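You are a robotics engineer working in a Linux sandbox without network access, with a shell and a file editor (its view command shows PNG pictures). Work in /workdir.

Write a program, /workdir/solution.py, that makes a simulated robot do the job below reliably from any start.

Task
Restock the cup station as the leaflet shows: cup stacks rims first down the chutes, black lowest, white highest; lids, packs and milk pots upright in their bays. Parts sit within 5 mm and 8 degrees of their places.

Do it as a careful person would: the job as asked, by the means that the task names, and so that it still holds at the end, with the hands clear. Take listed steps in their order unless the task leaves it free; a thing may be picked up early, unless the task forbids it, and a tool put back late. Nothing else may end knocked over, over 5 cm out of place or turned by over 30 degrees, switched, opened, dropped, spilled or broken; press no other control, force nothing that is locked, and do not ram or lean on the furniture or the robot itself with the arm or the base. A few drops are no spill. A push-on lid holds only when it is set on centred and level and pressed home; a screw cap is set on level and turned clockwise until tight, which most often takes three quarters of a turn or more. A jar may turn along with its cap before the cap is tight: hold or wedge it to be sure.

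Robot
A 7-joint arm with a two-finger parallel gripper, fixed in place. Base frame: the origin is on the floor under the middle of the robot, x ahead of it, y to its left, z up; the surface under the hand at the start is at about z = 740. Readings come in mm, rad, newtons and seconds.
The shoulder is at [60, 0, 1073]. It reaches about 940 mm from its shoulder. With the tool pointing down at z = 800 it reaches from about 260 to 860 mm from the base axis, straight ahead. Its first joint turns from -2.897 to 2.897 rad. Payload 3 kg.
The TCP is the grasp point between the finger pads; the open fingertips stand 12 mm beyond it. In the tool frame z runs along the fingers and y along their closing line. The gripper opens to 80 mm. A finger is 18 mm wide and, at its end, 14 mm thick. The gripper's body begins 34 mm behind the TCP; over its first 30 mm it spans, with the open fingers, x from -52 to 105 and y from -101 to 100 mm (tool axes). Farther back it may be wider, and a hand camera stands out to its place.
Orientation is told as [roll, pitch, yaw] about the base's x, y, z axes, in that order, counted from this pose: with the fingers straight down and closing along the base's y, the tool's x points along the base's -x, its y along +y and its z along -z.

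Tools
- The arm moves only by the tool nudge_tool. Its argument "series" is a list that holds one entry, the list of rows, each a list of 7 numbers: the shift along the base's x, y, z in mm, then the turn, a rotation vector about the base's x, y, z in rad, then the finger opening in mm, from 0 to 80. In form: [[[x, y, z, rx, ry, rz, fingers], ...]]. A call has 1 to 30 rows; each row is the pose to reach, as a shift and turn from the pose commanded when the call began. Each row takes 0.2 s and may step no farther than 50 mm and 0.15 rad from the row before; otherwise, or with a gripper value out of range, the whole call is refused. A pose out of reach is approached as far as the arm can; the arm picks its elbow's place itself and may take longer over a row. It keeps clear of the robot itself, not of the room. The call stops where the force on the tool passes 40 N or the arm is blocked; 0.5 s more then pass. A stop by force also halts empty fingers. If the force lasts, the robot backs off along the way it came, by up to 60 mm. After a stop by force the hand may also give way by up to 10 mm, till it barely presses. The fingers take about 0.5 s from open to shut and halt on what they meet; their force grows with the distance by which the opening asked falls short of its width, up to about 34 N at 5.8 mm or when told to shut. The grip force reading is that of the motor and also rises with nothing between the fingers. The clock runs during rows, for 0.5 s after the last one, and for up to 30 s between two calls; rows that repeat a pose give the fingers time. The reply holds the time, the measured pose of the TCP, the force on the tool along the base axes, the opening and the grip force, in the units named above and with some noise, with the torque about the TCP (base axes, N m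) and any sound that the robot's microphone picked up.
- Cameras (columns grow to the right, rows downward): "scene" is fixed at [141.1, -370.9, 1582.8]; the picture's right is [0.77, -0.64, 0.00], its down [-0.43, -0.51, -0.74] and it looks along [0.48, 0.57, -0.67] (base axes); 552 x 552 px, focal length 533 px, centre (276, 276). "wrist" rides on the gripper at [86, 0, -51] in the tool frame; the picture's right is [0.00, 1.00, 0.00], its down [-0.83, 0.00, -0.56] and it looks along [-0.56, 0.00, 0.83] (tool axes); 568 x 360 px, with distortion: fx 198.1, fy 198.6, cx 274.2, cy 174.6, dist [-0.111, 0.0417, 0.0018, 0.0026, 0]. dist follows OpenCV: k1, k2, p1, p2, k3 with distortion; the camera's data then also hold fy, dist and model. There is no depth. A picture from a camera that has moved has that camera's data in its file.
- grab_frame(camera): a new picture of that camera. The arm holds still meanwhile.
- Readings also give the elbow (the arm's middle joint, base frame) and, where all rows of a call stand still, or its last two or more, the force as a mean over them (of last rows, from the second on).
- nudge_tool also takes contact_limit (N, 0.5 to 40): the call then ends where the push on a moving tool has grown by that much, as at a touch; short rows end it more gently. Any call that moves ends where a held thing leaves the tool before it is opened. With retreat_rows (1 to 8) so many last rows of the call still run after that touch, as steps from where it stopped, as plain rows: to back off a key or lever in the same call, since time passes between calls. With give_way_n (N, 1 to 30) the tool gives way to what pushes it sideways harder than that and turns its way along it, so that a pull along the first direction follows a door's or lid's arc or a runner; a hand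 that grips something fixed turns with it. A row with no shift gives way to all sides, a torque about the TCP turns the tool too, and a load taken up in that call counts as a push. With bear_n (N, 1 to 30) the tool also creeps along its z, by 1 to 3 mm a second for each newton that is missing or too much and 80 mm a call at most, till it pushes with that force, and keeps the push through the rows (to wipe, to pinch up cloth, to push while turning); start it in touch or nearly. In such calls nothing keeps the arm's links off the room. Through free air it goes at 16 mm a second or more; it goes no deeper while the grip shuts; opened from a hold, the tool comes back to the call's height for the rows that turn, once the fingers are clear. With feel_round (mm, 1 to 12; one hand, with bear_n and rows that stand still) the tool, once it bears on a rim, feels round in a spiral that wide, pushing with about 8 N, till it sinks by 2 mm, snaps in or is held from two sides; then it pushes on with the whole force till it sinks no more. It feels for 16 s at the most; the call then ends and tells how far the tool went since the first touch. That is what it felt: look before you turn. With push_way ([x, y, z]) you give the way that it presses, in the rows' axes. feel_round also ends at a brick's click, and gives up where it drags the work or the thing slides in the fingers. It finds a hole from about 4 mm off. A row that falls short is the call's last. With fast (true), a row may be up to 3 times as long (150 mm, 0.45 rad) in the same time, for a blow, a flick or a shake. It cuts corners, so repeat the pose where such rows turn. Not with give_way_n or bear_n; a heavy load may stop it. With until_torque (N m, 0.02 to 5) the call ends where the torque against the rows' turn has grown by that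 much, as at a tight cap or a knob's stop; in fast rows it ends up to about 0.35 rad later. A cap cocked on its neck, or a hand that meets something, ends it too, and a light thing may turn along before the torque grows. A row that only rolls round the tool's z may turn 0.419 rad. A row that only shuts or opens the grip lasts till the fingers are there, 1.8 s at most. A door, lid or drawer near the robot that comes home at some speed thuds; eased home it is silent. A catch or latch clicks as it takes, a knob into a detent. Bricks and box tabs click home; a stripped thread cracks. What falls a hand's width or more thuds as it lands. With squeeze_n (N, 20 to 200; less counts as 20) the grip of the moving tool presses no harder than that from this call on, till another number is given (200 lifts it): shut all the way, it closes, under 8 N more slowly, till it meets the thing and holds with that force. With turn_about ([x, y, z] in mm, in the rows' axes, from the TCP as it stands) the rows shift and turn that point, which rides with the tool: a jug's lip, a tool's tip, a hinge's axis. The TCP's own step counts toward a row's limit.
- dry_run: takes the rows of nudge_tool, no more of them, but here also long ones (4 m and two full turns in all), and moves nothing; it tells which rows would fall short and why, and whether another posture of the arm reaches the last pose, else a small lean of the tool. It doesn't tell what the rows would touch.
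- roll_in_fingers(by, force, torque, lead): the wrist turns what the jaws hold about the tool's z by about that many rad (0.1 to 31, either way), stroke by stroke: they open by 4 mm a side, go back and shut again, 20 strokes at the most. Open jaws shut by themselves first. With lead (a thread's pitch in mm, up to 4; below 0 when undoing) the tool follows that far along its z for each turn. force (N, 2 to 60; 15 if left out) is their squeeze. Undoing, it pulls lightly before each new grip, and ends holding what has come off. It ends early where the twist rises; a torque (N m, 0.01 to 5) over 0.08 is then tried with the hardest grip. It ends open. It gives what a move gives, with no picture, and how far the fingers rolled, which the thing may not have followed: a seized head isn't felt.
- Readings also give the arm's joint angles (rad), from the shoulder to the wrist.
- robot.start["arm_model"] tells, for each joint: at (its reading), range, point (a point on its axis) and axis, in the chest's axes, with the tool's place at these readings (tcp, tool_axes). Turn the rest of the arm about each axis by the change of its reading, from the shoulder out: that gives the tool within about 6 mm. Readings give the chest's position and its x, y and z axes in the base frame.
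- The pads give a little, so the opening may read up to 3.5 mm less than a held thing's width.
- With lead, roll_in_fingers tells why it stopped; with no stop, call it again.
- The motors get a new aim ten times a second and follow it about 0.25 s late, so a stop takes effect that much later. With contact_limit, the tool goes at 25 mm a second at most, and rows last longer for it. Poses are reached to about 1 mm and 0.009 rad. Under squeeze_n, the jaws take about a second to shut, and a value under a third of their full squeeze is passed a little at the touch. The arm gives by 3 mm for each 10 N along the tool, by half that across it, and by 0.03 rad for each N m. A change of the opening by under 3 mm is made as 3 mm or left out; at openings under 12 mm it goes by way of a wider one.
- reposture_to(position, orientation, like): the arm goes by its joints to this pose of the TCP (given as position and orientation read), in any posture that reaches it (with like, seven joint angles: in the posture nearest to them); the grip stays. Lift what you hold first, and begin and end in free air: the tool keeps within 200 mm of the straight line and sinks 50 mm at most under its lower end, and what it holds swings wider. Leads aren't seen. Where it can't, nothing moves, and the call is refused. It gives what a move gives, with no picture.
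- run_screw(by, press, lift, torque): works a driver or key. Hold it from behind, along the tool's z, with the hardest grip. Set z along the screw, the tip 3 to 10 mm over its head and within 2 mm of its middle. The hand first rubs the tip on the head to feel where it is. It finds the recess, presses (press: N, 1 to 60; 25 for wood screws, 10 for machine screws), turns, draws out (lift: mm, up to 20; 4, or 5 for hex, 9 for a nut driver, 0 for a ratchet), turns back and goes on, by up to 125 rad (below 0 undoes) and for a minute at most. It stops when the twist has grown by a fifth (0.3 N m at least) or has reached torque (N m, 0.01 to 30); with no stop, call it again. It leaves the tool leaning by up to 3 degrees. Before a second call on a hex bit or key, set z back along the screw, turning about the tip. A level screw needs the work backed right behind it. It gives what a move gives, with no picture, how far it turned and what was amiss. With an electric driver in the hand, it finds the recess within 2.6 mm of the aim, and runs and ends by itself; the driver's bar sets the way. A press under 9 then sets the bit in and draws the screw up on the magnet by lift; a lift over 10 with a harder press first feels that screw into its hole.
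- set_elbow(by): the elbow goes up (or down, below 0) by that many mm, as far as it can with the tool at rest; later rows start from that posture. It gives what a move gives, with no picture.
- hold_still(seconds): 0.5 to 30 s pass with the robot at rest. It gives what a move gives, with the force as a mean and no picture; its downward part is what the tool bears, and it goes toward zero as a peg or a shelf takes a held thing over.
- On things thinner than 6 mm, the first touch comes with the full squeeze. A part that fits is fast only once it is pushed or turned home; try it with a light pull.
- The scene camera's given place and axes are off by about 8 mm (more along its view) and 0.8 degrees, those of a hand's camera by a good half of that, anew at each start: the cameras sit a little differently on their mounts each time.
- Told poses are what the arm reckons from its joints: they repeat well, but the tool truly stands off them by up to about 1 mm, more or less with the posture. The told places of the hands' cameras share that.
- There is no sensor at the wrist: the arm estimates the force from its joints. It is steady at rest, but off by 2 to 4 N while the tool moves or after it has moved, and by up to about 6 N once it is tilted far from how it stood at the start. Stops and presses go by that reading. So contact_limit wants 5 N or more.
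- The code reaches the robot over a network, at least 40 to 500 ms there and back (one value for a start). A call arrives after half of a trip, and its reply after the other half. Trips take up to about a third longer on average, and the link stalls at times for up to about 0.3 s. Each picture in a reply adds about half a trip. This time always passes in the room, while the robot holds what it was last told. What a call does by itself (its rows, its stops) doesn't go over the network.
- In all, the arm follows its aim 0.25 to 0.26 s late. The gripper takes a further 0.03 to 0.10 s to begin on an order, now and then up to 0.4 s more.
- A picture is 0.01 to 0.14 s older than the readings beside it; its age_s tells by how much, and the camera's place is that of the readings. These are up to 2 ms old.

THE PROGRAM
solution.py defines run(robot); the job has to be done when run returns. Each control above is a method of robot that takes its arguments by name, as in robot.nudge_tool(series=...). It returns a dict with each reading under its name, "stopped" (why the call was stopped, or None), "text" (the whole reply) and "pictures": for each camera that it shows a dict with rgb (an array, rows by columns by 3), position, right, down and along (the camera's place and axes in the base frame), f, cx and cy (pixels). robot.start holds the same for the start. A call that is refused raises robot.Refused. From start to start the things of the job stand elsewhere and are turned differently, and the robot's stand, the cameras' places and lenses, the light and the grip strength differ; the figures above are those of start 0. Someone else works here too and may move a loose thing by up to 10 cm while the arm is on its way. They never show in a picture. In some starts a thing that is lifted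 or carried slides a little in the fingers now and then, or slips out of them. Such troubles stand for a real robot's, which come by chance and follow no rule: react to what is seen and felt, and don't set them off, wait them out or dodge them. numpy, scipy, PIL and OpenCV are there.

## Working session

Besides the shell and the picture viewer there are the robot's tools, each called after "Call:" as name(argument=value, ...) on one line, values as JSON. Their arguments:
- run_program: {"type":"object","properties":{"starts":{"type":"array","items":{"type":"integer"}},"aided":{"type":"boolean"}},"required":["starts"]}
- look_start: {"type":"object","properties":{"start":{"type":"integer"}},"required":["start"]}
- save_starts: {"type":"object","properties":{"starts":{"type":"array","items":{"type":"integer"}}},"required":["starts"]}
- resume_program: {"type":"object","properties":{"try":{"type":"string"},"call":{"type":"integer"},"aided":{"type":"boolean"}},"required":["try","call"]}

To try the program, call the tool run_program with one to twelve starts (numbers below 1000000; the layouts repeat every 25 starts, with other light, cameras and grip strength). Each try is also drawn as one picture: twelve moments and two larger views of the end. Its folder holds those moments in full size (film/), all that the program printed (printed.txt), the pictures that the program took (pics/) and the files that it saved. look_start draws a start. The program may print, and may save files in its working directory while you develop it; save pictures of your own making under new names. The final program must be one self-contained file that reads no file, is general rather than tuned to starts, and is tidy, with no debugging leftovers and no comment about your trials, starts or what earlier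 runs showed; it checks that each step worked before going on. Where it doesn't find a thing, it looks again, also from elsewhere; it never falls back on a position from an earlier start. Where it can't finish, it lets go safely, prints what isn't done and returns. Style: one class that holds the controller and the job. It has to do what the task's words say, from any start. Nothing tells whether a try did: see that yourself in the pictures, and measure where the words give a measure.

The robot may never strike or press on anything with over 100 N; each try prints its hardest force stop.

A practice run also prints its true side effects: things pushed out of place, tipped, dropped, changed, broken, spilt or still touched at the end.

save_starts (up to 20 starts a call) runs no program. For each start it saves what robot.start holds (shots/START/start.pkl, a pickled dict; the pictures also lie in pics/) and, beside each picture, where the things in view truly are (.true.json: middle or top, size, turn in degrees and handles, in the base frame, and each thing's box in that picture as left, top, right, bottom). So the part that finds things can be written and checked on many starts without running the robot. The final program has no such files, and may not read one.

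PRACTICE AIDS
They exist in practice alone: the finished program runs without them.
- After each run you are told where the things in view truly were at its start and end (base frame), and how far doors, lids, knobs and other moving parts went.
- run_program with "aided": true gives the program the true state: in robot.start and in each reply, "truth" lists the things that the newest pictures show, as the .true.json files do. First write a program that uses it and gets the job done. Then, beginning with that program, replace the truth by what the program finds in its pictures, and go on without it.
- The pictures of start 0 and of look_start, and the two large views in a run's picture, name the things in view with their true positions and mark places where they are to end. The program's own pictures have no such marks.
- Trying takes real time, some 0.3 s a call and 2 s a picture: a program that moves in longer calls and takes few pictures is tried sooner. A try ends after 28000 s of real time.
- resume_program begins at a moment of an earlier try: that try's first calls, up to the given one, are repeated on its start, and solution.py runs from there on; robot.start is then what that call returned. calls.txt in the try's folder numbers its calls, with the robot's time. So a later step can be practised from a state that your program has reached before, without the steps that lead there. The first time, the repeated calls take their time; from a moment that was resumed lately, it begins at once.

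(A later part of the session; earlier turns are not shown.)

```bash
cd /workdir && cat src/c_cam.py src/d_arm.py | head -340; cat off.py; cat x6.py; cat devbase.py dev4.py dev5.py cases.txt callof.py
```

```text
class Setback(Exception):
    """A step did not work out."""


class NoWay(Setback):
    """The arm cannot get to where it should."""


class Restocker:
    """The controller and the job."""

    def __init__(self, robot):
        self.robot = robot
        self.reading = robot.start
        self.opening = 80.0
        self.mount = inv(self.tool()) @ self.told(robot.start["pictures"]["wrist"])
        self.station = None
        self.home = None
        self.unsure = False
        self.checks = 0
        self.shelf = []
        self.parts = []
        self.lost = []
        self.held = None
        self.errand = None
        self.way_out = []
        self.setbacks = 0
        self.bumps = []
        self.scans = 0
        self.close_ups = []
        self.empty_views = []
        self.steps = [[Record(sort=sort, seat=seat, part=None) for sort, seat in step] for step in STEPS]
        self.slots = sum(self.steps, [])
        self.random = np.random.default_rng(0)
        self.learn_arm(robot.start)

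    # ----- pictures -----

    @staticmethod
    def told(picture):
        """The pose that a picture gives for its camera."""
        axes = np.array([picture[name] for name in ("right", "down", "along")], float).T
        return pose(picture["position"], Rotation.from_matrix(axes).as_rotvec())

    def view(self, picture, on_hand=True):
        """A picture with its camera and a mask of what the hand leaves free."""
        rgb = np.asarray(picture["rgb"])
        view = Record(rgb=rgb, told=self.told(picture), on_hand=on_hand, tool=self.tool(),
                      focus=np.array([picture["f"], picture.get("fy", picture["f"])]),
                      centre=np.array([picture["cx"], picture["cy"]]),
                      lens=picture.get("dist", [0] * 5), tones=None,
                      joints=self.joints(), free=np.ones(rgb.shape[:2], np.uint8))
        view.smooth = blur(np.float32(rgb), 0.9)
        slopes = np.stack(np.gradient(view.smooth, axis=(1, 0)), -1)
        view.slopes, view.grain = np.float16(slopes), max(1.5, 2 * float(np.median(norm(slopes, axis=(2, 3)))))
        if on_hand:
            palm = block((-18, 21), (-101, 101), (-46, -35))
            view.free = self.beside(view, moved(view.tool, self.fingers(self.reading["grip_width"]) + [palm]))
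        view.free = cv2.erode(view.free, np.ones((9, 9) if on_hand else (3, 3)), borderValue=0)
        return view

    def beside(self, view, solids):
        """A mask of the free pixels on which none of some solids falls."""
        mask = view.free.copy()
        for s in solids:
            cv2.fillConvexPoly(mask, cv2.convexHull(self.project(view, skin([s], 25)).astype(np.int32)), 0)
        return mask

    def look(self):
        if self.held:
            self.held.pose = self.tool() @ self.held.hold
        return self.view(self.robot.grab_frame(camera="wrist")["pictures"]["wrist"])

    def eye(self, view):
        """The camera's pose; that of the hand's camera follows from its measured mount."""
        return view.tool @ self.mount if view.on_hand else view.told

    def project(self, view, points):
        eye = self.eye(view)
        local = (points - eye[:3, 3]) @ eye[:3, :3]
        x, y = np.moveaxis(np.clip(local[..., :2] / np.maximum(local[..., 2:], 1e-3), -4, 4), -1, 0)
        k1, k2, p1, p2, k3 = view.lens
        r = x * x + y * y
        gain = 1 + r * (k1 + r * (k2 + r * k3))
        bent = np.stack([x * gain + 2 * p1 * x * y + p2 * (r + 2 * x * x),
                         y * gain + 2 * p2 * x * y + p1 * (r + 2 * y * y)], -1)
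        return bent * view.focus + view.centre

    def flatten(self, view, image, points):
        """The picture as it falls on a grid of points, and where it is valid."""
        pixels = self.project(view, points).astype(np.float32)
        return (cv2.remap(image, pixels, None, cv2.INTER_LINEAR, borderMode=cv2.BORDER_REPLICATE),
                cv2.remap(view.free, pixels, None, cv2.INTER_NEAREST) > 0)

    @staticmethod
    def floor_grid(frame, xs, ys, z):
        """A level grid of points in a frame, with y along the rows."""
        return carry(frame, np.stack(np.broadcast_arrays(xs[None], ys[:, None], z), -1))

    @staticmethod
    def fingers(opening):
        return [s for side in (0, 180)
                for s in moved(spin(Z, side) @ pose(Y * opening / 2), FINGER)]

    # ----- matching models to pictures -----

    def cast(self, view, frames, edges):
        """Where edge samples fall in a picture, and the direction toward their inside."""
        pixels = self.project(view, carry(frames, edges[:, :3]))
        way = unit(self.project(view, carry(frames, edges[:, :3] + 0.3 * edges[:, 3:6])) - pixels)
        return pixels, way[..., ::-1] * (1, -1)

    @staticmethod
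    def pick_pixels(image, pixels):
        columns = np.clip(pixels[..., 0] + 0.5, 0, image.shape[1] - 1).astype(int)
        rows = np.clip(pixels[..., 1] + 0.5, 0, image.shape[0] - 1).astype(int)
        return image[rows, columns]

    def in_sight(self, view, points, solids):
        seen = self.pick_pixels(view.free, self.project(view, points)) > 0
        return seen & ~hidden(self.eye(view)[:3, 3], points, solids)

    def agreement(self, view, frames, edges):
        """For each pose of a model, how well each of its samples lies on an edge, up to 1."""
        pixels, inward = self.cast(view, frames, edges)
        slopes = np.float32(self.pick_pixels(view.slopes, pixels))
        across = np.einsum("...cd,...d->...c", slopes, inward)
        power = (slopes ** 2).sum((-1, -2))
        fit = (across ** 2).sum(-1) / (power + 1e-9)
        score = (2 * fit - 1) * power / (power + view.grain ** 2)
        score = np.where(across.sum(-1) * edges[:, 6] < 0, np.minimum(score, 0), score)
        return np.maximum(score, -0.2) * self.pick_pixels(view.free, pixels)

    def seek(self, views, model, frame, trials):
        """Of some poses near a frame, the one at which a model's edges fit best, with its score."""
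        total, count = np.zeros(len(trials)), 0
        for view in views:
            edges = model(view, frame)
            count += len(edges)
            for first in range(0, len(trials) if len(edges) else 0, 1000):
                batch = slice(first, first + 1000)
                total[batch] += self.agreement(view, trials[batch], edges).sum(1)
        return total.max() / max(count, 20), trials[total.argmax()]

    def trace(self, view, frame, edges, reach):
        """The nearest edges in a picture: their pixels, normals and trust."""
        pixels, inward = self.cast(view, frame, edges)
        steps = np.arange(-reach - 0.5, reach + 0.51, 0.25)
        line = pixels[:, None] + steps[:, None] * inward[:, None]
        side = 0.8 * inward[:, None, ::-1] * (1, -1)
        profile = sum(sample(view.rgb, line + k * side) for k in (-1, 0, 1)) / 3
        slope = gaussian_filter1d(profile[:, 4:] - profile[:, :-4], 1.2, axis=1, mode="nearest")
        strength = norm(slope, axis=2) * (slope.sum(2) * edges[:, 6:] >= 0)
        peak = np.zeros(strength.shape, bool)
        peak[:, 1:-1] = (strength[:, 1:-1] > strength[:, :-2]) & (strength[:, 1:-1] >= strength[:, 2:])
        liking = peak * strength * np.exp(-(steps[2:-2] / reach) ** 2)
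        best = np.clip(liking.argmax(1), 1, strength.shape[1] - 2)
        before, at, after = (strength[np.arange(len(best)), best + k] for k in (-1, 0, 1))
        offset = steps[best + 2] + 0.125 * (before - after) / np.minimum(before - 2 * at + after, -1e-6)
        trust = peak.any(1) * np.clip(at / (3 * view.grain) - 0.4, 0, 1)
        return pixels + (offset * (trust > 0))[:, None] * inward, inward, trust

    def fit(self, views, model, place, slack, reaches=(4, 2.5, 1.5, 1.5)):
        """The numbers that lay a model's edges on those in the pictures.

        place(numbers) gives the model's pose, model(view, pose) its edges in sight, and
        slack how far each number may be expected to lie from zero.
        """
        slack = np.asarray(slack, float)
        numbers = np.zeros(len(slack))
        for reach in reaches:
            frame = place(numbers)
            matches = []
            for view in views:
                edges = model(view, frame)
                if len(edges):
                    matches.append((view, edges[:, :3], *self.trace(view, frame, edges, reach)))

            def misses(values):
                trial = place(values)
                gaps = [((self.project(view, carry(trial, points)) - pixels) * normals).sum(1)
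                        for view, points, pixels, normals, _ in matches]
                return np.concatenate([*gaps, values / slack])

            trust = np.concatenate([*(match[4] for match in matches), np.ones(len(slack))])
            for _ in range(5):
                miss = misses(numbers)
                rates = np.transpose([misses(numbers + step) - miss for step in np.diag(slack * 0.01)])
                weights = trust / (1 + (miss / (0.25 * reach)) ** 2)
                weights[-len(slack):] = 1
                normal = rates.T * weights
                numbers = numbers - np.linalg.solve(normal @ rates, normal @ miss) * slack * 0.01
        miss = misses(numbers)[:-len(slack)]
        return numbers, float((trust[:-len(slack)] * (np.abs(miss) < 0.8)).sum() / max(len(miss), 1))

    # ----- the arm -----

    def tool(self):
        """The measured pose of the tool."""
        turn = Rotation.from_euler("xyz", self.reading["orientation"]).as_rotvec()
        return pose(self.reading["position"], turn) @ DOWN

    def joints(self):
        return np.array(self.reading["joint angles"], float)

    def learn_arm(self, start):
        model = start["arm_model"]
        chest = pose(start["chest position"])
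        chest[:3, :3] = np.array(start["chest axes"]).T
        tool = pose(model["tcp"], Rotation.from_matrix(np.array(model["tool_axes"]).T).as_rotvec())
        low, high = np.array(model["range"], float).T
        points = carry(chest, model["point"])
        axes = unit(np.array(model["axis"]) @ chest[:3, :3].T)
        twists = np.zeros((7, 4, 4))
        twists[:, :3, :3] = np.cross(np.eye(3), axes[:, None])
        twists[:, :3, 3] = np.cross(points, axes)
        self.arm = Record(rest=np.array(model["at"]), low=low, high=high, tool=chest @ tool,
                          points=points, axes=axes, twists=twists)
        self.shoulder = points[1]

    def forward(self, joints):
        """The tool's poses and each joint's place and axis, for rows of joint angles."""
        arm, angles = self.arm, (joints - self.arm.rest)[..., None, None]
        links = np.eye(4) + np.sin(angles) * arm.twists + (1 - np.cos(angles)) * (arm.twists @ arm.twists)
        for k in range(1, 7):
            links[:, k] = links[:, k - 1] @ links[:, k]
        turns = links[..., :3, :3]
        points = (turns @ arm.points[..., None])[..., 0] + links[..., :3, 3]
        return links[:, 6] @ arm.tool, points, (turns @ arm.axes[..., None])[..., 0]

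    def inverse(self, tools, joints, rounds=14):
        """Joint angles near given ones for some tool poses, and which of them are reached."""
        low, high = self.arm.low + 0.06, self.arm.high - 0.06
        joints = first = np.clip(np.broadcast_to(joints, (len(tools), 7)), low, high)
        for left in range(rounds, 0, -1):
            reached, points, axes = self.forward(joints)
            shift, turn = difference(reached, tools)
            error = np.c_[shift / 300, turn]
            levers = np.cross(axes, reached[:, None, :3, 3] - points) / 300
            jacobian = np.concatenate([levers, axes], 2).swapaxes(1, 2)
            ease = np.clip(np.minimum(joints - low, high - joints) / 0.25, 0.02, 1)
            weighted = jacobian * (ease * [1, 1, 0.3, 1, 1, 1, 1])[:, None]
            wish = np.zeros_like(joints)
            if left > 9:
                wish += (np.maximum(low + 0.35 - joints, 0) - np.maximum(joints - high + 0.35, 0)) / 2
                wish[:, 2] += 0.15 * (first - joints)[:, 2]
            wanted = error[..., None] - jacobian @ wish[..., None]
            pull = np.linalg.solve(weighted @ jacobian.swapaxes(1, 2) + 3e-4 * np.eye(6), wanted)
            step = wish + (weighted.swapaxes(1, 2) @ pull)[..., 0]
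            step /= np.maximum(1, 2 * np.abs(step).max(1, keepdims=True))
            joints = np.clip(joints + step, low, high)
        return joints, norm(error, axis=1) < 0.003

    def postures(self, tools, elbow=0):
        """Joint angles for tool poses, with the elbow up, or out to one side and the wrist turned over."""
        wrist = tools[:, :3, 3] - 200 * tools[:, :3, 2] - self.shoulder
        seed = [-elbow, 0.7, 1.1 * elbow, 2.3, -2.2 * elbow, 0.8, 0] if elbow else [0, 0.3, 0, 1.9, 0, 0.9, 0]
        joints = np.tile(seed, (len(tools), 1))
        joints[:, 0] += np.arctan2(wrist[:, 1], wrist[:, 0])
        rest = inv(self.forward(joints)[0]) @ tools
        roll = np.arctan2(rest[:, 1, 0] - rest[:, 0, 1], rest[:, 0, 0] + rest[:, 1, 1])
        least = (self.arm.low[6] + self.arm.high[6]) / 2 - np.pi
        joints[:, 6] = (roll - least) % (2 * np.pi) + least
        return self.inverse(tools, joints, 30)

    def strain(self, joints):
        """How near the joints are to their limits: 0 when far, over 1 when too near."""
        spare = np.minimum(joints - self.arm.low, self.arm.high - joints).min(-1)
        return np.clip((0.4 - spare) / 0.3, 0, None)

    def heed(self, reading):
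        """Takes in a reply, and notices when the load is gone."""
        self.reading, part = reading, self.held
        if part and reading["stopped"]:
            part.jolted = True
        if part and ("left the tool" in str(reading["stopped"]) or reading["grip_width"] < 12):
            self.held = None
            self.forget(part)
            raise Setback(f"the {part.sort.name} slipped out of the fingers")

    def send(self, rows, **options):
        rows = [[float(value) for value in row] + [float(self.opening)] for row in rows]
        self.heed(self.robot.nudge_tool(series=[rows], **options))

    def glide(self, goal, touch=None):
        """Moves the tool straight to a pose, till a touch if asked; tells whether it arrived."""
        shift, turn = difference(self.tool(), goal)
        stride = 5 if touch else 22 if self.held else 30
        count = int(np.clip(max(norm(shift) / stride, norm(turn) / 0.08), 0, 28)) + 2
        shares = np.arange(1, count + 1) / count
        if not touch:
            shares = (shares + (1 - np.cos(np.pi * shares)) / 2) / 2
        self.send(np.outer(shares, np.r_[shift, turn]), **({"contact_limit": touch} if touch else {}))
        return not self.reading["stopped"] and norm(difference(self.tool(), goal)[0]) < 3

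    def settle(self, goal):
        """Takes out what is left between the measured pose and the goal."""
        for _ in range(4):
            shift, turn = difference(self.tool(), goal)
            if norm(shift) < 0.35 and norm(turn) < 0.003:
< truncated lines 302-321 >
...         try:
                self.heed(self.robot.reposture_to(
                    position=tool[:3, 3].tolist(), orientation=angles.tolist(), like=via.tolist()))
            except self.robot.Refused as refusal:
                if stride == 1:
                    return self.swing(joints, 0.2)
                posture, reached = self.inverse(tool[None], self.joints())
                if not (reached[0] and self.arm_room(posture, self.obstacles())[0] > 8 and self.glide(tool)):
                    raise NoWay(f"the arm refuses a move: {refusal}") from refusal
            if self.reading["stopped"]:
                raise Setback(f"the arm was stopped: {self.reading['stopped']}")
        if stride < 1 and np.abs(self.joints() - joints).max() > 0.5:
            raise NoWay("the arm does not take the planned posture")

import pickle, json, glob, time, sys
from core import *
from PIL import Image
class Fake:
    def __init__(s,start): s.start=start
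def job(i,cls=Restocker): return cls(Fake(pickle.load(open(f'shots/{i}/start.pkl','rb'))))
def truth(i): return json.load(open(f'shots/{i}/pics/000_scene.true.json'))['things']
def stpose(things):
    st=[x for x in things if 'station' in x['name']][0]
    return pose((*st['centre'][:2],740))@spin(Z,st['yaw'])
def err(A,B):
    D=inv(A)@B; return np.r_[D[:3,3],Rotation.from_matrix(D[:3,:3]).as_rotvec()/DEG]
def grid(ims,cols,out='v/a.png',scale=1):
    ims=[np.clip(i,0,255).astype(np.uint8) for i in ims]
    if scale!=1: ims=[cv2.resize(i,None,fx=scale,fy=scale,interpolation=cv2.INTER_AREA if scale<1 else cv2.INTER_CUBIC) for i in ims]
    h=max(i.shape[0] for i in ims);w=max(i.shape[1] for i in ims);rows=(len(ims)+cols-1)//cols
    W=np.zeros((rows*h,cols*w,3),np.uint8)
    for k,i in enumerate(ims): W[h*(k//cols):h*(k//cols)+i.shape[0],w*(k%cols):w*(k%cols)+i.shape[1]]=i if i.ndim==3 else i[...,None]
    Image.fromarray(W).save(out)
np.set_printoptions(precision=2,suppress=True,linewidth=200)
def dataset(path,cls=Restocker):
    d=pickle.load(open(path+'/log.pkl','rb')); j=cls(Fake(dict(d['start'],**d['log'][0]['reading'],pictures=dict(wrist=d['log'][0]['picture'])))); vs=[]
    for e in d['log']:
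        j.reading=e['reading']; v=j.view(e['picture']); v.tag=e['tag']; v.truth=e.get('truth'); v.entry=e; vs.append(v)
    return j,vs,d
def up(im): return np.ascontiguousarray(im[::-1,::-1])
def true_parts(things):
    out=[]
    for t in things:
        n=t['name']
        if 'station' in n or 'leaf' in n: continue
        kind=CUP if 'cup' in n else LID if 'lid' in n else POT if 'pot' in n else PACK
        out.append(Record(kind=kind,sort=n.split()[0],pose=pose((*t['centre'][:2],740))@spin(Z,t['yaw'])))
    return out
class Run:
    """a logged run: Run(path).at(k) -> (job in the state of picture k, view)"""
    def __init__(s,path,cls=Restocker):
        s.path='runs/'+path; s.d=pickle.load(open(s.path+'/log.pkl','rb')); s.log=s.d['log']; s.cls=cls
        s.files=sorted(glob.glob(s.path+'/pics/*_wrist.png'),key=lambda f:int(f.split('/')[-1].split('_')[0]))[-len(s.log):]
    def rigid(s):
        if not hasattr(s,'_r'):
            R=[]
            for e in s.log:
                rd=e['reading']; T=pose(rd['position'],Rotation.from_euler('xyz',rd['orientation']).as_rotvec())@DOWN; R.append((inv(T)@Restocker.told(e['picture']))[:3,:3])
            s._r=pose((86.2,0,-50.47),Rotation.from_matrix(np.array(R)).mean().as_rotvec())
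        return s._r
    def rgb(s,k): return np.array(Image.open(s.files[k]).convert('RGB'))
    def job(s,k):
        j=s.cls(Fake(dict(s.d['start'],pictures=dict(wrist=s.log[0]['picture'])))); e=s.log[k]; st=e['state']; j.reading=e['reading']; j.mount,j.station,j.shelf=st['mount'],st['station'],st['shelf']
        if np.abs(st['mount'][:3,3]).max()<30: j.mount=s.rigid()@st['mount']
        for n,p,sl,h in st['parts']:
            so=[x for x in SORTS if x.name==n][0]; q=Record(kind=so.kind,sort=so,pose=p,slot=j.slots[sl[0]] if sl else None,score=1,hold=h,grip=h,hemmed=None,distinct=.3,tries=0,shunned=[],jolted=False,vague=False,gap=e['reading']['grip_width']); j.parts.append(q)
            if sl: j.slots[sl[0]].part=q
            if h is not None: j.held=q
        return j
    def view(s,j,k):
        r=j.reading; j.reading=s.log[k]['reading']; v=j.view(dict(s.log[k]['picture'],rgb=s.rgb(k))); j.reading=r; v.truth=s.log[k]['truth']; v.n=k; return v
    def at(s,k):
        j=s.job(k); return j,s.view(j,k)
def draw(j,v,parts=(),station=False,scale=2):
    im=cv2.resize(np.clip(v.rgb,0,255).astype(np.uint8),None,fx=scale,fy=scale,interpolation=cv2.INTER_CUBIC)
    sets=[(carry(p.pose,j.outline(p)(v,p.pose)[:,:3]),(255,0,0)) for p in parts]
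    if station: sets.append((carry(j.station,j.station_edges(v,j.station)[:,:3]),(0,255,0)))
    for pts,c in sets:
        for x,y in ((j.project(v,pts)+.5)*scale-.5).round().astype(int):
            if 0<=x<im.shape[1] and 0<=y<im.shape[0]: im[y,x]=c
    return im
from off import *
import re
class J(Restocker):
    def take(s,plan): s.plan=plan
# planner on every part that was found resting on the station
for name in sys.argv[1:]:
    r=Run(name,J); seen=[]
    for line in open(f'runs/{name}/notes.txt'):
        m=re.match(r'\[(\d+)\] FOUND \d+ \[\(',line)
        if not m: continue
        k=int(m.group(1))
        if k>=len(r.log): continue
        j=r.job(k); j.home=r.log[k]['state']['home']; j.held=None
        for p in j.loose():
            if j.altitude(p)>5 and all(apart(p.pose,o)>25 for o in seen):
                seen.append(p.pose); t=time.time(); jj=copy(j); jj.parts=[q for q in j.parts if q is p or j.altitude(q)<=5 or q.slot]; jj.plan=None; jj.clear_station(); pl=jj.plan; txt='NONE'
                if pl:
                    g=inv(pl.hold)@PADS@inv(DOWN); a=Rotation.from_matrix(g[:3,:3]).as_euler('ZYX',degrees=True); p.hold=pl.hold; p.gap=p.kind.width; jj.held=p
                    jj.reading=dict(jj.reading,**{'joint angles':pl.joints}); sd=jj.plan_set_down(p)
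                    txt=f'room {pl.room:.1f} level {g[2,3]:.0f} axis {np.arccos(g[2,2])/DEG:.0f} set down {sd and round(sd.frame[2,2],1)}'
                print(name,k,p.sort.name,carry(inv(j.station),[p.pose[:3,3]])[0].round(),p.pose[2,2].round(1),txt,f'{time.time()-t:.0f}s')


import pickle, time, sys, traceback
np.set_printoptions(precision=1,suppress=True,linewidth=200)
def err(A,B):
    D=inv(A)@B; return np.r_[D[:3,3],Rotation.from_matrix(D[:3,:3]).as_rotvec()/DEG]
class Logged(Restocker):
    def __init__(s,robot):
        s.log=[]; s.notes=[]; s.t0=time.time(); super().__init__(robot)
    def note(s,*a):
        s.notes.append(f'[{len(s.log)}] '+' '.join(str(round(float(x),2) if isinstance(x,(float,np.floating)) else x) for x in a))
    CAP=3600
    def advance(s,slot):
        if time.time()-s.t0>s.CAP: raise RuntimeError('time cap')
        super().advance(slot)
    def at(s,p): return carry(inv(s.station),[p[:3,3]])[0].round()
    def state(s):
        return dict(mount=s.mount,station=s.station,home=s.home,shelf=s.shelf,lost=[(p.sort.name,p.pose) for p in s.lost],parts=[(p.sort.name,p.pose,[k for k,q in enumerate(s.slots) if q is p.slot],p.hold if p is s.held else None) for p in s.parts])
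    def look(s):
        if s.held: s.held.pose=s.tool()@s.held.hold
        r=s.robot.grab_frame(camera="wrist"); p=r['pictures']['wrist']; v=s.view(p); v.truth=r.get('truth'); v.n=len(s.log)
        f=sys._getframe(1); names=[]
        while f and len(names)<4: names.append(f.f_code.co_name); f=f.f_back
        s.log.append(dict(tag=' '.join(names),picture={k:x for k,x in p.items() if k!='rgb'},reading={k:x for k,x in s.reading.items() if k not in('pictures','truth')},truth=r.get('truth'),state=s.state()))
        return v
    def sight_load(s,view,*a,**k):
        q=super().sight_load(view,*a,**k); p=s.held
        s.note('  load',q,err(PADS,p.hold@inv(p.nominal)@PADS),s.reading['grip_width']); return q
    def fit_station(s,views):
        f,q=super().fit_station(views); s.note('  stat',q,err(s.station,f)[[0,1,2,5]]); return f,q
    def calibrate(s,views):
        q=super().calibrate(views); s.note('CALIBRATE',q); return q
    def presence(s,part,view):
        q=super().presence(part,view)
        if q<0.4: s.note('  faint',part.sort.name,s.at(part.pose),q)
        return q
    def heed(s,r):
        if r['stopped']: s.note('  STOP',r['stopped'][:70],r['wrist_force'],s.at(pose(r['position'])))
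        super().heed(r)
    def swing(s,q,stride=1.0):
        if stride<1: s.note('  REFUSED',s.joints(),q)
        super().swing(q,stride)
        if np.abs(s.joints()-q).max()>0.35: s.note('  posture off',s.joints(),q)
    def grip(s,o):
        w=super().grip(o)
        if o==0: s.note('  width',w)
        return w
    def take(s,plan):
        part=plan.part; part.nominal=plan.hold; g=inv(plan.hold)@PADS@inv(DOWN); a=Rotation.from_matrix(g[:3,:3]).as_euler('ZYX',degrees=True)
        s.note('TAKE' if s.errand else 'RESCUE',part.sort.name,s.at(part.pose),'room',plan.room,'level',g[2,3],'skew/lean/roll',a,'q',plan.joints)
        return super().take(plan)
    def put(s,slot,plan):
        s.note('PUT',[k for k,q in enumerate(s.slots) if q is slot],'room',plan.room,'q',plan.joints); return super().put(slot,plan)
    def set_down(s):
        p=s.held; s.note('SET DOWN'); super().set_down(); s.note('  at',s.at(p.pose))
    def drag(s,plan):
        s.note('DRAG',plan.part.sort.name,s.at(plan.part.pose),'room',plan.room,'way',plan.way@s.station[:3,:3]); super().drag(plan); s.note('  dragged',s.reading['wrist_force'],s.reading['text'][:0])
    def seated(s,part,view):
        q=super().seated(part,view)
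        if not q: s.note('  unseen',part.sort.name,s.at(part.pose),s.seek([view],s.outline(part),part.pose,part.pose@NEARBY)[0],s.colour_share(part,part.pose,*max(part.sort.patches,key=lambda p:p[0][0,2]),[view]))
        return q
    def slide_station(s,goal):
        s.note('SLIDE',err(s.home,goal)); super().slide_station(goal); s.note('  slid',s.reading['wrist_force'])
    def find_parts(s,views):
        old=list(s.parts); super().find_parts(views); s.found(old)
    def find_on_station(s,sorts):
        old=list(s.parts); s.note('HUNT',[x.name for x in sorts]); v=super().find_on_station(sorts); s.found(old); return v
    def found(s,old):
        s.note('FOUND',len(s.parts),[(p.sort.name,s.at(p.pose).tolist(),round(float(p.score),2),round(float(p.pose[2,2]),1)) for p in s.parts if not any(p is o for o in old)] if old else min([p.score for p in s.parts]+[9]))
    def report(s,t):
        s.note('SETBACK',t); print(f'[{len(s.log)}]',str(t)[:70],end='; ')
    def save(s):
        pickle.dump(dict(start={k:x for k,x in s.robot.start.items() if k!='pictures'},log=s.log,end=s.state()),open('log.pkl','wb'))
        open('notes.txt','w').write('\n'.join(s.notes)+'\n')
Job=Logged
def run(robot):
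    j=Job(robot)
    try: j.restock()
    except Exception as e: j.note('ERR',traceback.format_exc()); print('ERR',repr(e))
    j.save(); print('filled',sum(bool(x.part) for x in j.slots),round(time.time()-j.t0),j.reading['clock'])
class Dropper(Logged):
    """lets go of the load at a random point of its way, to practise the recovery"""
    SHARES={'pack':0.45,'cup stack':0.12,'lid stack':0.1,'pot':0.05}; CAP=2600
    def __init__(s,robot):
        super().__init__(robot); s.dice=np.random.default_rng(int(abs(robot.start['position'][0]*10)+time.time())%100000); s.done=set(); s.now=None; s.drops=[]
    def fill(s,slot):
        s.now=[k for k,q in enumerate(s.slots) if q is slot][0]; super().fill(slot)
        if not slot.part: raise RuntimeError(f'slot {s.now} unfilled')
    def travel(s,goal):
        if not s.held or s.now in s.done or not s.errand: return super().travel(goal)
        s.done.add(s.now)
        if s.dice.random()>s.SHARES[s.held.kind.name]: return super().travel(goal)
        stops=[s.joints()]+s.find_route(goal); P=s.forward(np.array(stops))[0][:,:3,3]; L=np.r_[0,np.cumsum(norm(np.diff(P,axis=0),axis=1))]
        d=s.dice.random()*L[-1]; k=np.searchsorted(L,d)-1; f=(d-L[k])/(L[k+1]-L[k])
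        for q in stops[1:k+1]: s.swing(q)
        f0=max(0,f-40/(L[k+1]-L[k])); f1=min(1,f+40/(L[k+1]-L[k])); s.swing(stops[k]+(stops[k+1]-stops[k])*f0)
        sh,tu=difference(s.tool(),s.forward((stops[k]+(stops[k+1]-stops[k])*f1)[None])[0][0]); n=max(3,int(norm(tu)/0.14)+1); part=s.held
        s.opening=min(80,part.gap+14); rows=[[*map(float,np.r_[sh,tu]*(i+1)/n),float(s.opening)] for i in range(n)]
        s.held=None; s.reading=s.robot.nudge_tool(series=[rows]); part.pose=s.tool()@part.hold; s.forget(part)
        s.note('DROP',s.now,part.sort.name,s.at(part.pose)); s.drops.append(s.now)
        raise Setback('dropped')
    def report(s,t):
        s.note('SETBACK',t)
        if 'not done' in str(t): print(t)
    def save(s):
        super().save(); print('drops',s.drops,'unfilled',[k for k,q in enumerate(s.slots) if not q.part])
Job=Dropper
import glob
from PIL import Image
CASES=eval(open('/workdir/cases.txt').read())
class Proxy:
    def __init__(s,robot,start): s.r=robot; s.start=start
    def __getattr__(s,n): return getattr(s.r,n)
class Resumer(Logged):
    """goes on from a logged state and fills the next few places"""
    CAP=1500
    def __init__(s,robot):
        now=robot.start; logs=[(pickle.load(open(f'/workdir/runs/{n}/log.pkl','rb')),n,k,count) for n,k,count in CASES]
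        d,n,k,s.count=min(logs,key=lambda c:norm(np.array(c[0]['log'][c[2]]['picture']['position'])-now['pictures']['wrist']['position'])); del logs
        log=d['log']; super().__init__(Proxy(robot,dict(d['start'],pictures=dict(wrist=log[0]['picture'])))); st=log[k]['state']; print(n,k)
        s.mount,s.station,s.home,s.shelf=st['mount'],st['station'],st['home'],st['shelf']
        files=sorted(glob.glob(f'/workdir/runs/{n}/pics/*_wrist.png'),key=lambda f:int(f.split('/')[-1].split('_')[0]))[-len(log):]
        for i in range(7):
            if 'scan' not in log[i]['tag']:
                s.reading=log[i]['reading']; s.empty_views.append(s.view(dict(log[i]['picture'],rgb=np.array(Image.open(files[i]).convert('RGB')))))
        s.reading=log[k]['reading']; s.opening=s.reading['grip_width']; by={x.name:x for x in SORTS}
        for name,p,sl,h in st['parts']:
            q=s.account(by[name],p); s.parts.append(q)
            if sl: q.slot=s.slots[sl[0]]; q.slot.part=q
        s.lost=[s.account(by[name],p) for name,p in st['lost']]
    def restock(s):
        for slot in [q for q in s.slots if not q.part][:s.count]:
            s.fill(slot)
            if not slot.part: print('UNFILLED'); break
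        s.free_hand()
    def report(s,t): s.note('SETBACK',t)
Job=Resumer
[('023_start123',100,1),('023_start114',74,1),('023_start113',47,1),('023_start116',111,2),('023_start117',150,1),('021_start104',78,1)]
import sys
for n,k,_ in eval(open('cases.txt').read()):
    c=[l.split()[0] for l in open(f'runs/{n}/calls.txt') if 'grab_frame' in l]; print(n,c[k])
```

```bash
cd /workdir && cat src/f_station.py; sed -n 100,128p src/d_arm.py; cat dn.sh; ./dn.sh 028_start119 150 175 | cut -c1-220
```

```text
    # ----- finding the station -----

    def dark_shapes(self, views):
        """Poses at which the pictures are dark and light like the station on the table, with their scores."""
        step = 8
        xs, ys = np.arange(-200, 1200, step), np.arange(-1100, 1100, step)
        both = (-185, -175, -165, 165, 175, 185)
        layers = ((0, 0.7, lattice(range(-220, 221, 10), (-135, -125), [0])),
                  (0, 0.3, lattice((-235, 235), range(-120, 0, 10), [0])),
                  (PLATE_TOP, 0.7, lattice(range(-95, 96, 10), (-95, -85, -75), [0])),
                  (PLATE_TOP, -0.4, lattice(range(-95, 96, 10), (-45, -25, -5), [0])),
                  (PLATE_TOP, -0.4, lattice((-135, -125, 125, 135), range(-95, 0, 10), [0])),
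                  (70, -0.3, lattice(range(-95, 96, 10), (20, 35, 50), [0])),
                  (70, -0.4, lattice(both, range(-90, 100, 15), [0])),
                  (150, -0.2, lattice(both, range(0, 100, 15), [0])))
        maps = {z: 0 for z, _, _ in layers}
        for view, z in product(views, maps):
            grey = view.rgb.mean(2, np.float32)
            light = np.minimum(grey / np.percentile(grey, 90), 0.7) - 0.4
            light, valid = self.flatten(view, light, self.floor_grid(pose(Z * TABLE), xs, ys, z))
            maps[z] = maps[z] + blur(light * valid, 0.7) / len(views)
        peaks = []
        for yaw in range(0, 360, 4):
            score = 0
            for z, weight, points in layers:
                kernel = np.zeros((71, 71), np.float32)
                cells = (carry(spin(Z, yaw), points) / step).round().astype(int) + 35
                np.add.at(kernel, (cells[:, 1], cells[:, 0]), weight / len(points))
                score += cv2.filter2D(maps[z], -1, kernel, borderType=cv2.BORDER_CONSTANT)
            score *= (xs * np.sin(yaw * DEG) - ys[:, None] * np.cos(yaw * DEG)) < -200
            for row, column in np.argwhere((score == cv2.dilate(score, np.ones((11, 11)))) & (score > 0.15)):
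                peaks.append((score[row, column], pose((xs[column], ys[row], TABLE)) @ spin(Z, yaw)))
        shapes = []
        for score, frame in sorted(peaks, key=lambda peak: -peak[0]):
            if len(shapes) < 12 and all(apart(frame, other) > 45 for _, other in shapes):
                shapes.append((score, frame))
        return shapes

    def guess_station(self, views):
        """Takes the station to stand at the dark shape whose edges fit it best."""
        guesses = []
        for score, self.station in self.dark_shapes(views):
            fits, frames = zip(*(self.seek_station(view, 35, 10) for view in views))
            guesses.append((score + 2 * np.mean(fits), frames[np.argmax(fits)]))
        if not guesses:
            raise Setback("nothing looks like the station")
        self.station = max(guesses, key=lambda guess: guess[0])[1]

    def station_edges(self, view, frame):
        """The edges of the milk plate and its wells, the foot and the towers that are in sight."""
        eye = carry(inv(frame), [self.eye(view)[:3, 3]])[0]
        rims = np.vstack([edge(ring(WELL_RADIUS, 0, 48)[::-1] + well, 1) for well in WELLS])
        level = np.vstack([rims, edge(PLATE.corners[[1, 5, 7, 3]], 1)])
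        facing = (np.cross(level[:, 3:6], Z) * unit(eye - level[:, :3])).sum(1)
        foot = silhouette(FOOT.corners, eye, -1, 8)
        edges = np.vstack([level[np.r_[facing[:len(rims)] > -0.1, facing[len(rims):] < 0]],
                           foot[~hidden(eye, foot[:, :3], [PLATE])]])
        edges = edges[~hidden(eye, edges[:, :3], TOWERS + [PACK_BAYS] + LID_BAYS)]
        for x, side in zip(TOWER_FACES, (-X, X, -X, X)):
            line = edge([(x, y, z) for y, z in TOWER_SIDE], -1, 6, closed=False)
            rim, toward = np.cross(X, line[:, 3:6]), eye - line[:, :3]
            line[:, 3:6] *= np.sign((np.cross(line[:, 3:6], toward) * (rim + side)).sum(1))[:, None]
            grazed = (toward @ side > 0) != ((toward * rim).sum(1) > 0)
            backed = hidden(eye, eye + 4 * (2.5 * (rim + side) - toward), TOWERS + [PACK_BAYS])
            edges = np.vstack([edges, line[grazed & ~backed]])
        return edges[self.in_sight(view, carry(frame, edges[:, :3]), self.part_solids())]

    def seek_station(self, view, span, degrees):
        """The pose near the one believed at which the station's edges fit a picture best."""
        shifts = np.arange(-span, span + 1, 2.5)
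        turns = spin(Z, np.arange(-degrees, degrees + 0.1, 1.25))
        steps = (pose(lattice(shifts, shifts, [0]))[:, None] @ turns).reshape(-1, 4, 4)
        return self.seek([view], lambda *seen: self.station_edges(*seen)[::3], self.station,
                         self.station @ steps)

    def shift_station(self, frame):
        """Takes the station, with all that is in it, to stand level at a new pose."""
        self.station = pose((*frame[:2, 3], TABLE), Z * np.arctan2(frame[1, 0], frame[0, 0]))
        for slot in self.slots:
            if slot.part:
                slot.part.pose = self.station @ slot.seat

    def fit_station(self, views):
        """The station's pose as some pictures show it, and how well it fits."""
        def place(numbers):
            return self.station @ pose(numbers[:3], Z * numbers[3])

        numbers, quality = max((self.fit(views, self.station_edges, place, (2, 2, 1, 0.01), (*first, 4, 2.5, 1.5, 1.5))
                                for first in ((), (9, 6))), key=lambda fit: fit[1])
        return place(numbers), quality

    def sight_station(self, view):
        """The station's pose by one picture, which has to bear out the one believed unless that was just checked."""
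        frame, quality = self.fit_station([view])
        if quality > 0.25 and apart(frame, self.station) < 8:
            return frame
        if self.checks > 1:
            return self.station
        self.unsure = True
        raise Setback("the station is not quite where it was")

    def locate_station(self):
        """Looks where the station stands now."""
        views = [view for shot in STATION_SHOTS[:3] for view in self.look_at(*shot)]
        for span in (15, 100) if views else []:
            before = self.station
            self.shift_station(self.seek_station(views[0], span, 7.5)[1])
            frame, quality = self.fit_station(views)
            self.shift_station(frame if quality > 0.3 else before)
            if quality > 0.3:
                self.unsure, self.checks = False, self.checks + 1
                return
        raise Setback("the station cannot be made out")

    def calibrate(self, views):
        """Finds the station's pose and the error of the camera's mount together."""
        slack = np.array([4, 4, 4, 0.012, 0.012, 0.012, 10, 10, 0.05])
        marks = np.vstack([WELLS, lattice((-170, 170), [-60], [100])])
        start, mount = self.station, self.mount

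        def place(numbers):
            self.mount = mount @ pose(numbers[:3], numbers[3:6])
            self.station = start @ pose((*numbers[6:8], 0), Z * numbers[8])
            return self.station

        def misses(numbers):
            points = carry(place(numbers), marks)
            return np.concatenate([*((self.project(view, points) - seen).ravel()
                                     for view, seen in sightings), numbers / slack])

        rough = np.zeros(9)
        for span in (25, 10):
            sightings = [(view, self.project(view, carry(self.seek_station(view, span, 1.25)[1], marks)))
                         for view in views]
            rough = least_squares(misses, rough, loss="cauchy", f_scale=2, x_scale=slack).x
            place(rough)
        fine, quality = self.fit(views, self.station_edges, lambda numbers: place(rough + numbers), slack)
        place(rough + fine)
        return quality

    def find_shelf(self, views):
        """Places the shelf by its own and the leaflet's edges."""
        towers = moved(self.station, TOWERS)

        def model(view, frame):
            eye = carry(inv(frame), [self.eye(view)[:3, 3]])[0]
            board = silhouette(SHELF_BOARD.corners, eye, 0, 12)
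            edges = np.vstack([board[~hidden(eye, board[:, :3], SHELF[1:2])], edge(LEAFLET, 1, 12)])
            return edges[self.in_sight(view, carry(frame, edges[:, :3]), towers)]

        def place(numbers):
            return frame @ pose((*numbers[:2], 0), Z * numbers[2])

        frame = self.station @ pose(Y * 175)
        for xs, ys, yaws in (([0], range(-60, 91, 3), range(-12, 13)), (range(-120, 121, 3), [0], [0]),
                             (range(-4, 5, 2), range(-4, 5, 2), np.arange(-1, 1.1, 0.5))):
            steps = (pose(lattice(xs, ys, [0]))[:, None] @ spin(Z, yaws)).reshape(-1, 4, 4)
            frame = self.seek(views, model, frame, frame @ steps)[1]
        self.shelf = moved(place(self.fit(views, model, place, (3, 3, 0.02))[0]), SHELF + WALLS)


    def settle(self, goal):
        """Takes out what is left between the measured pose and the goal."""
        for _ in range(4):
            shift, turn = difference(self.tool(), goal)
            if norm(shift) < 0.35 and norm(turn) < 0.003:
                break
            self.glide(goal)

    def grip(self, opening):
        """Opens the fingers, or shuts them gently; returns the gap between them."""
        self.opening = opening
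        self.send(np.zeros((2, 6)), squeeze_n=20)
        return self.reading["grip_width"]

    def swing(self, joints, stride=1.0):
        """Moves by the joints, in legs short enough to keep to the checked way.

        If the arm refuses a leg, shorter ones are tried, and at last a straight move of the tool.
        """
        start = self.joints()
        legs = int(np.max(np.abs(joints - start) / [1.0, 0.8, 0.8, 1.2, 1.2, 1.2, 3.0]) / stride) + 1
        for via in np.linspace(start, joints, legs + 1)[1:]:
            tool = self.forward(via[None])[0][0]
            angles = Rotation.from_matrix((tool @ DOWN)[:3, :3]).as_euler("xyz")
            try:
                self.heed(self.robot.reposture_to(
                    position=tool[:3, 3].tolist(), orientation=angles.tolist(), like=via.tolist()))
            except self.robot.Refused as refusal:
#!/bin/bash
# dn.sh run a b : condensed notes
grep -v -e '  stat' -e '  load' -e unseen -e faint -e '  width' -e 'FOUND [0-9]* \[\]' /workdir/runs/$1/notes.txt | awk -F'[][]' -v a=$2 -v b=$3 '$2>=a && $2<=b' | sed -e 's/ q \[.*//' -e 's/stopped in row [0-9]*: the force on the tool changed by as much as was aske\?/touch/' -e 's/skew.lean.roll/slr/' -e 's/  */ /g' -e 's/\.0\([],]\)/\1/g' -e 's/ stack//g' -e 's/SETBACK/!/' | cut -c1-120 | uniq
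[151] STOP touch [-0.5, -0.3, -0.4] [340. -80. 98.]
[151] at [340. -77. 0.]
[154] FOUND 19 [('coffee pack', [341, -78, 0], 1.06, 1.0)]
[154] TAKE coffee pack [341. -78. 0.] room 12.0 level 74.0 slr [0. 0. 0.]
[158] PUT [9] room 10.0
[158] DROP 9 coffee pack [ 52. 37. 198.]
[158] ! dropped
[162] TAKE sugar pack [ 473. -121. 0.] room 12.0 level 74.0 slr [0. 0. 0.]
[166] PUT [10] room 10.0
[166] DROP 10 sugar pack [ 1. -136. 142.]
[166] ! dropped
[175] HUNT ['sugar pack']
```

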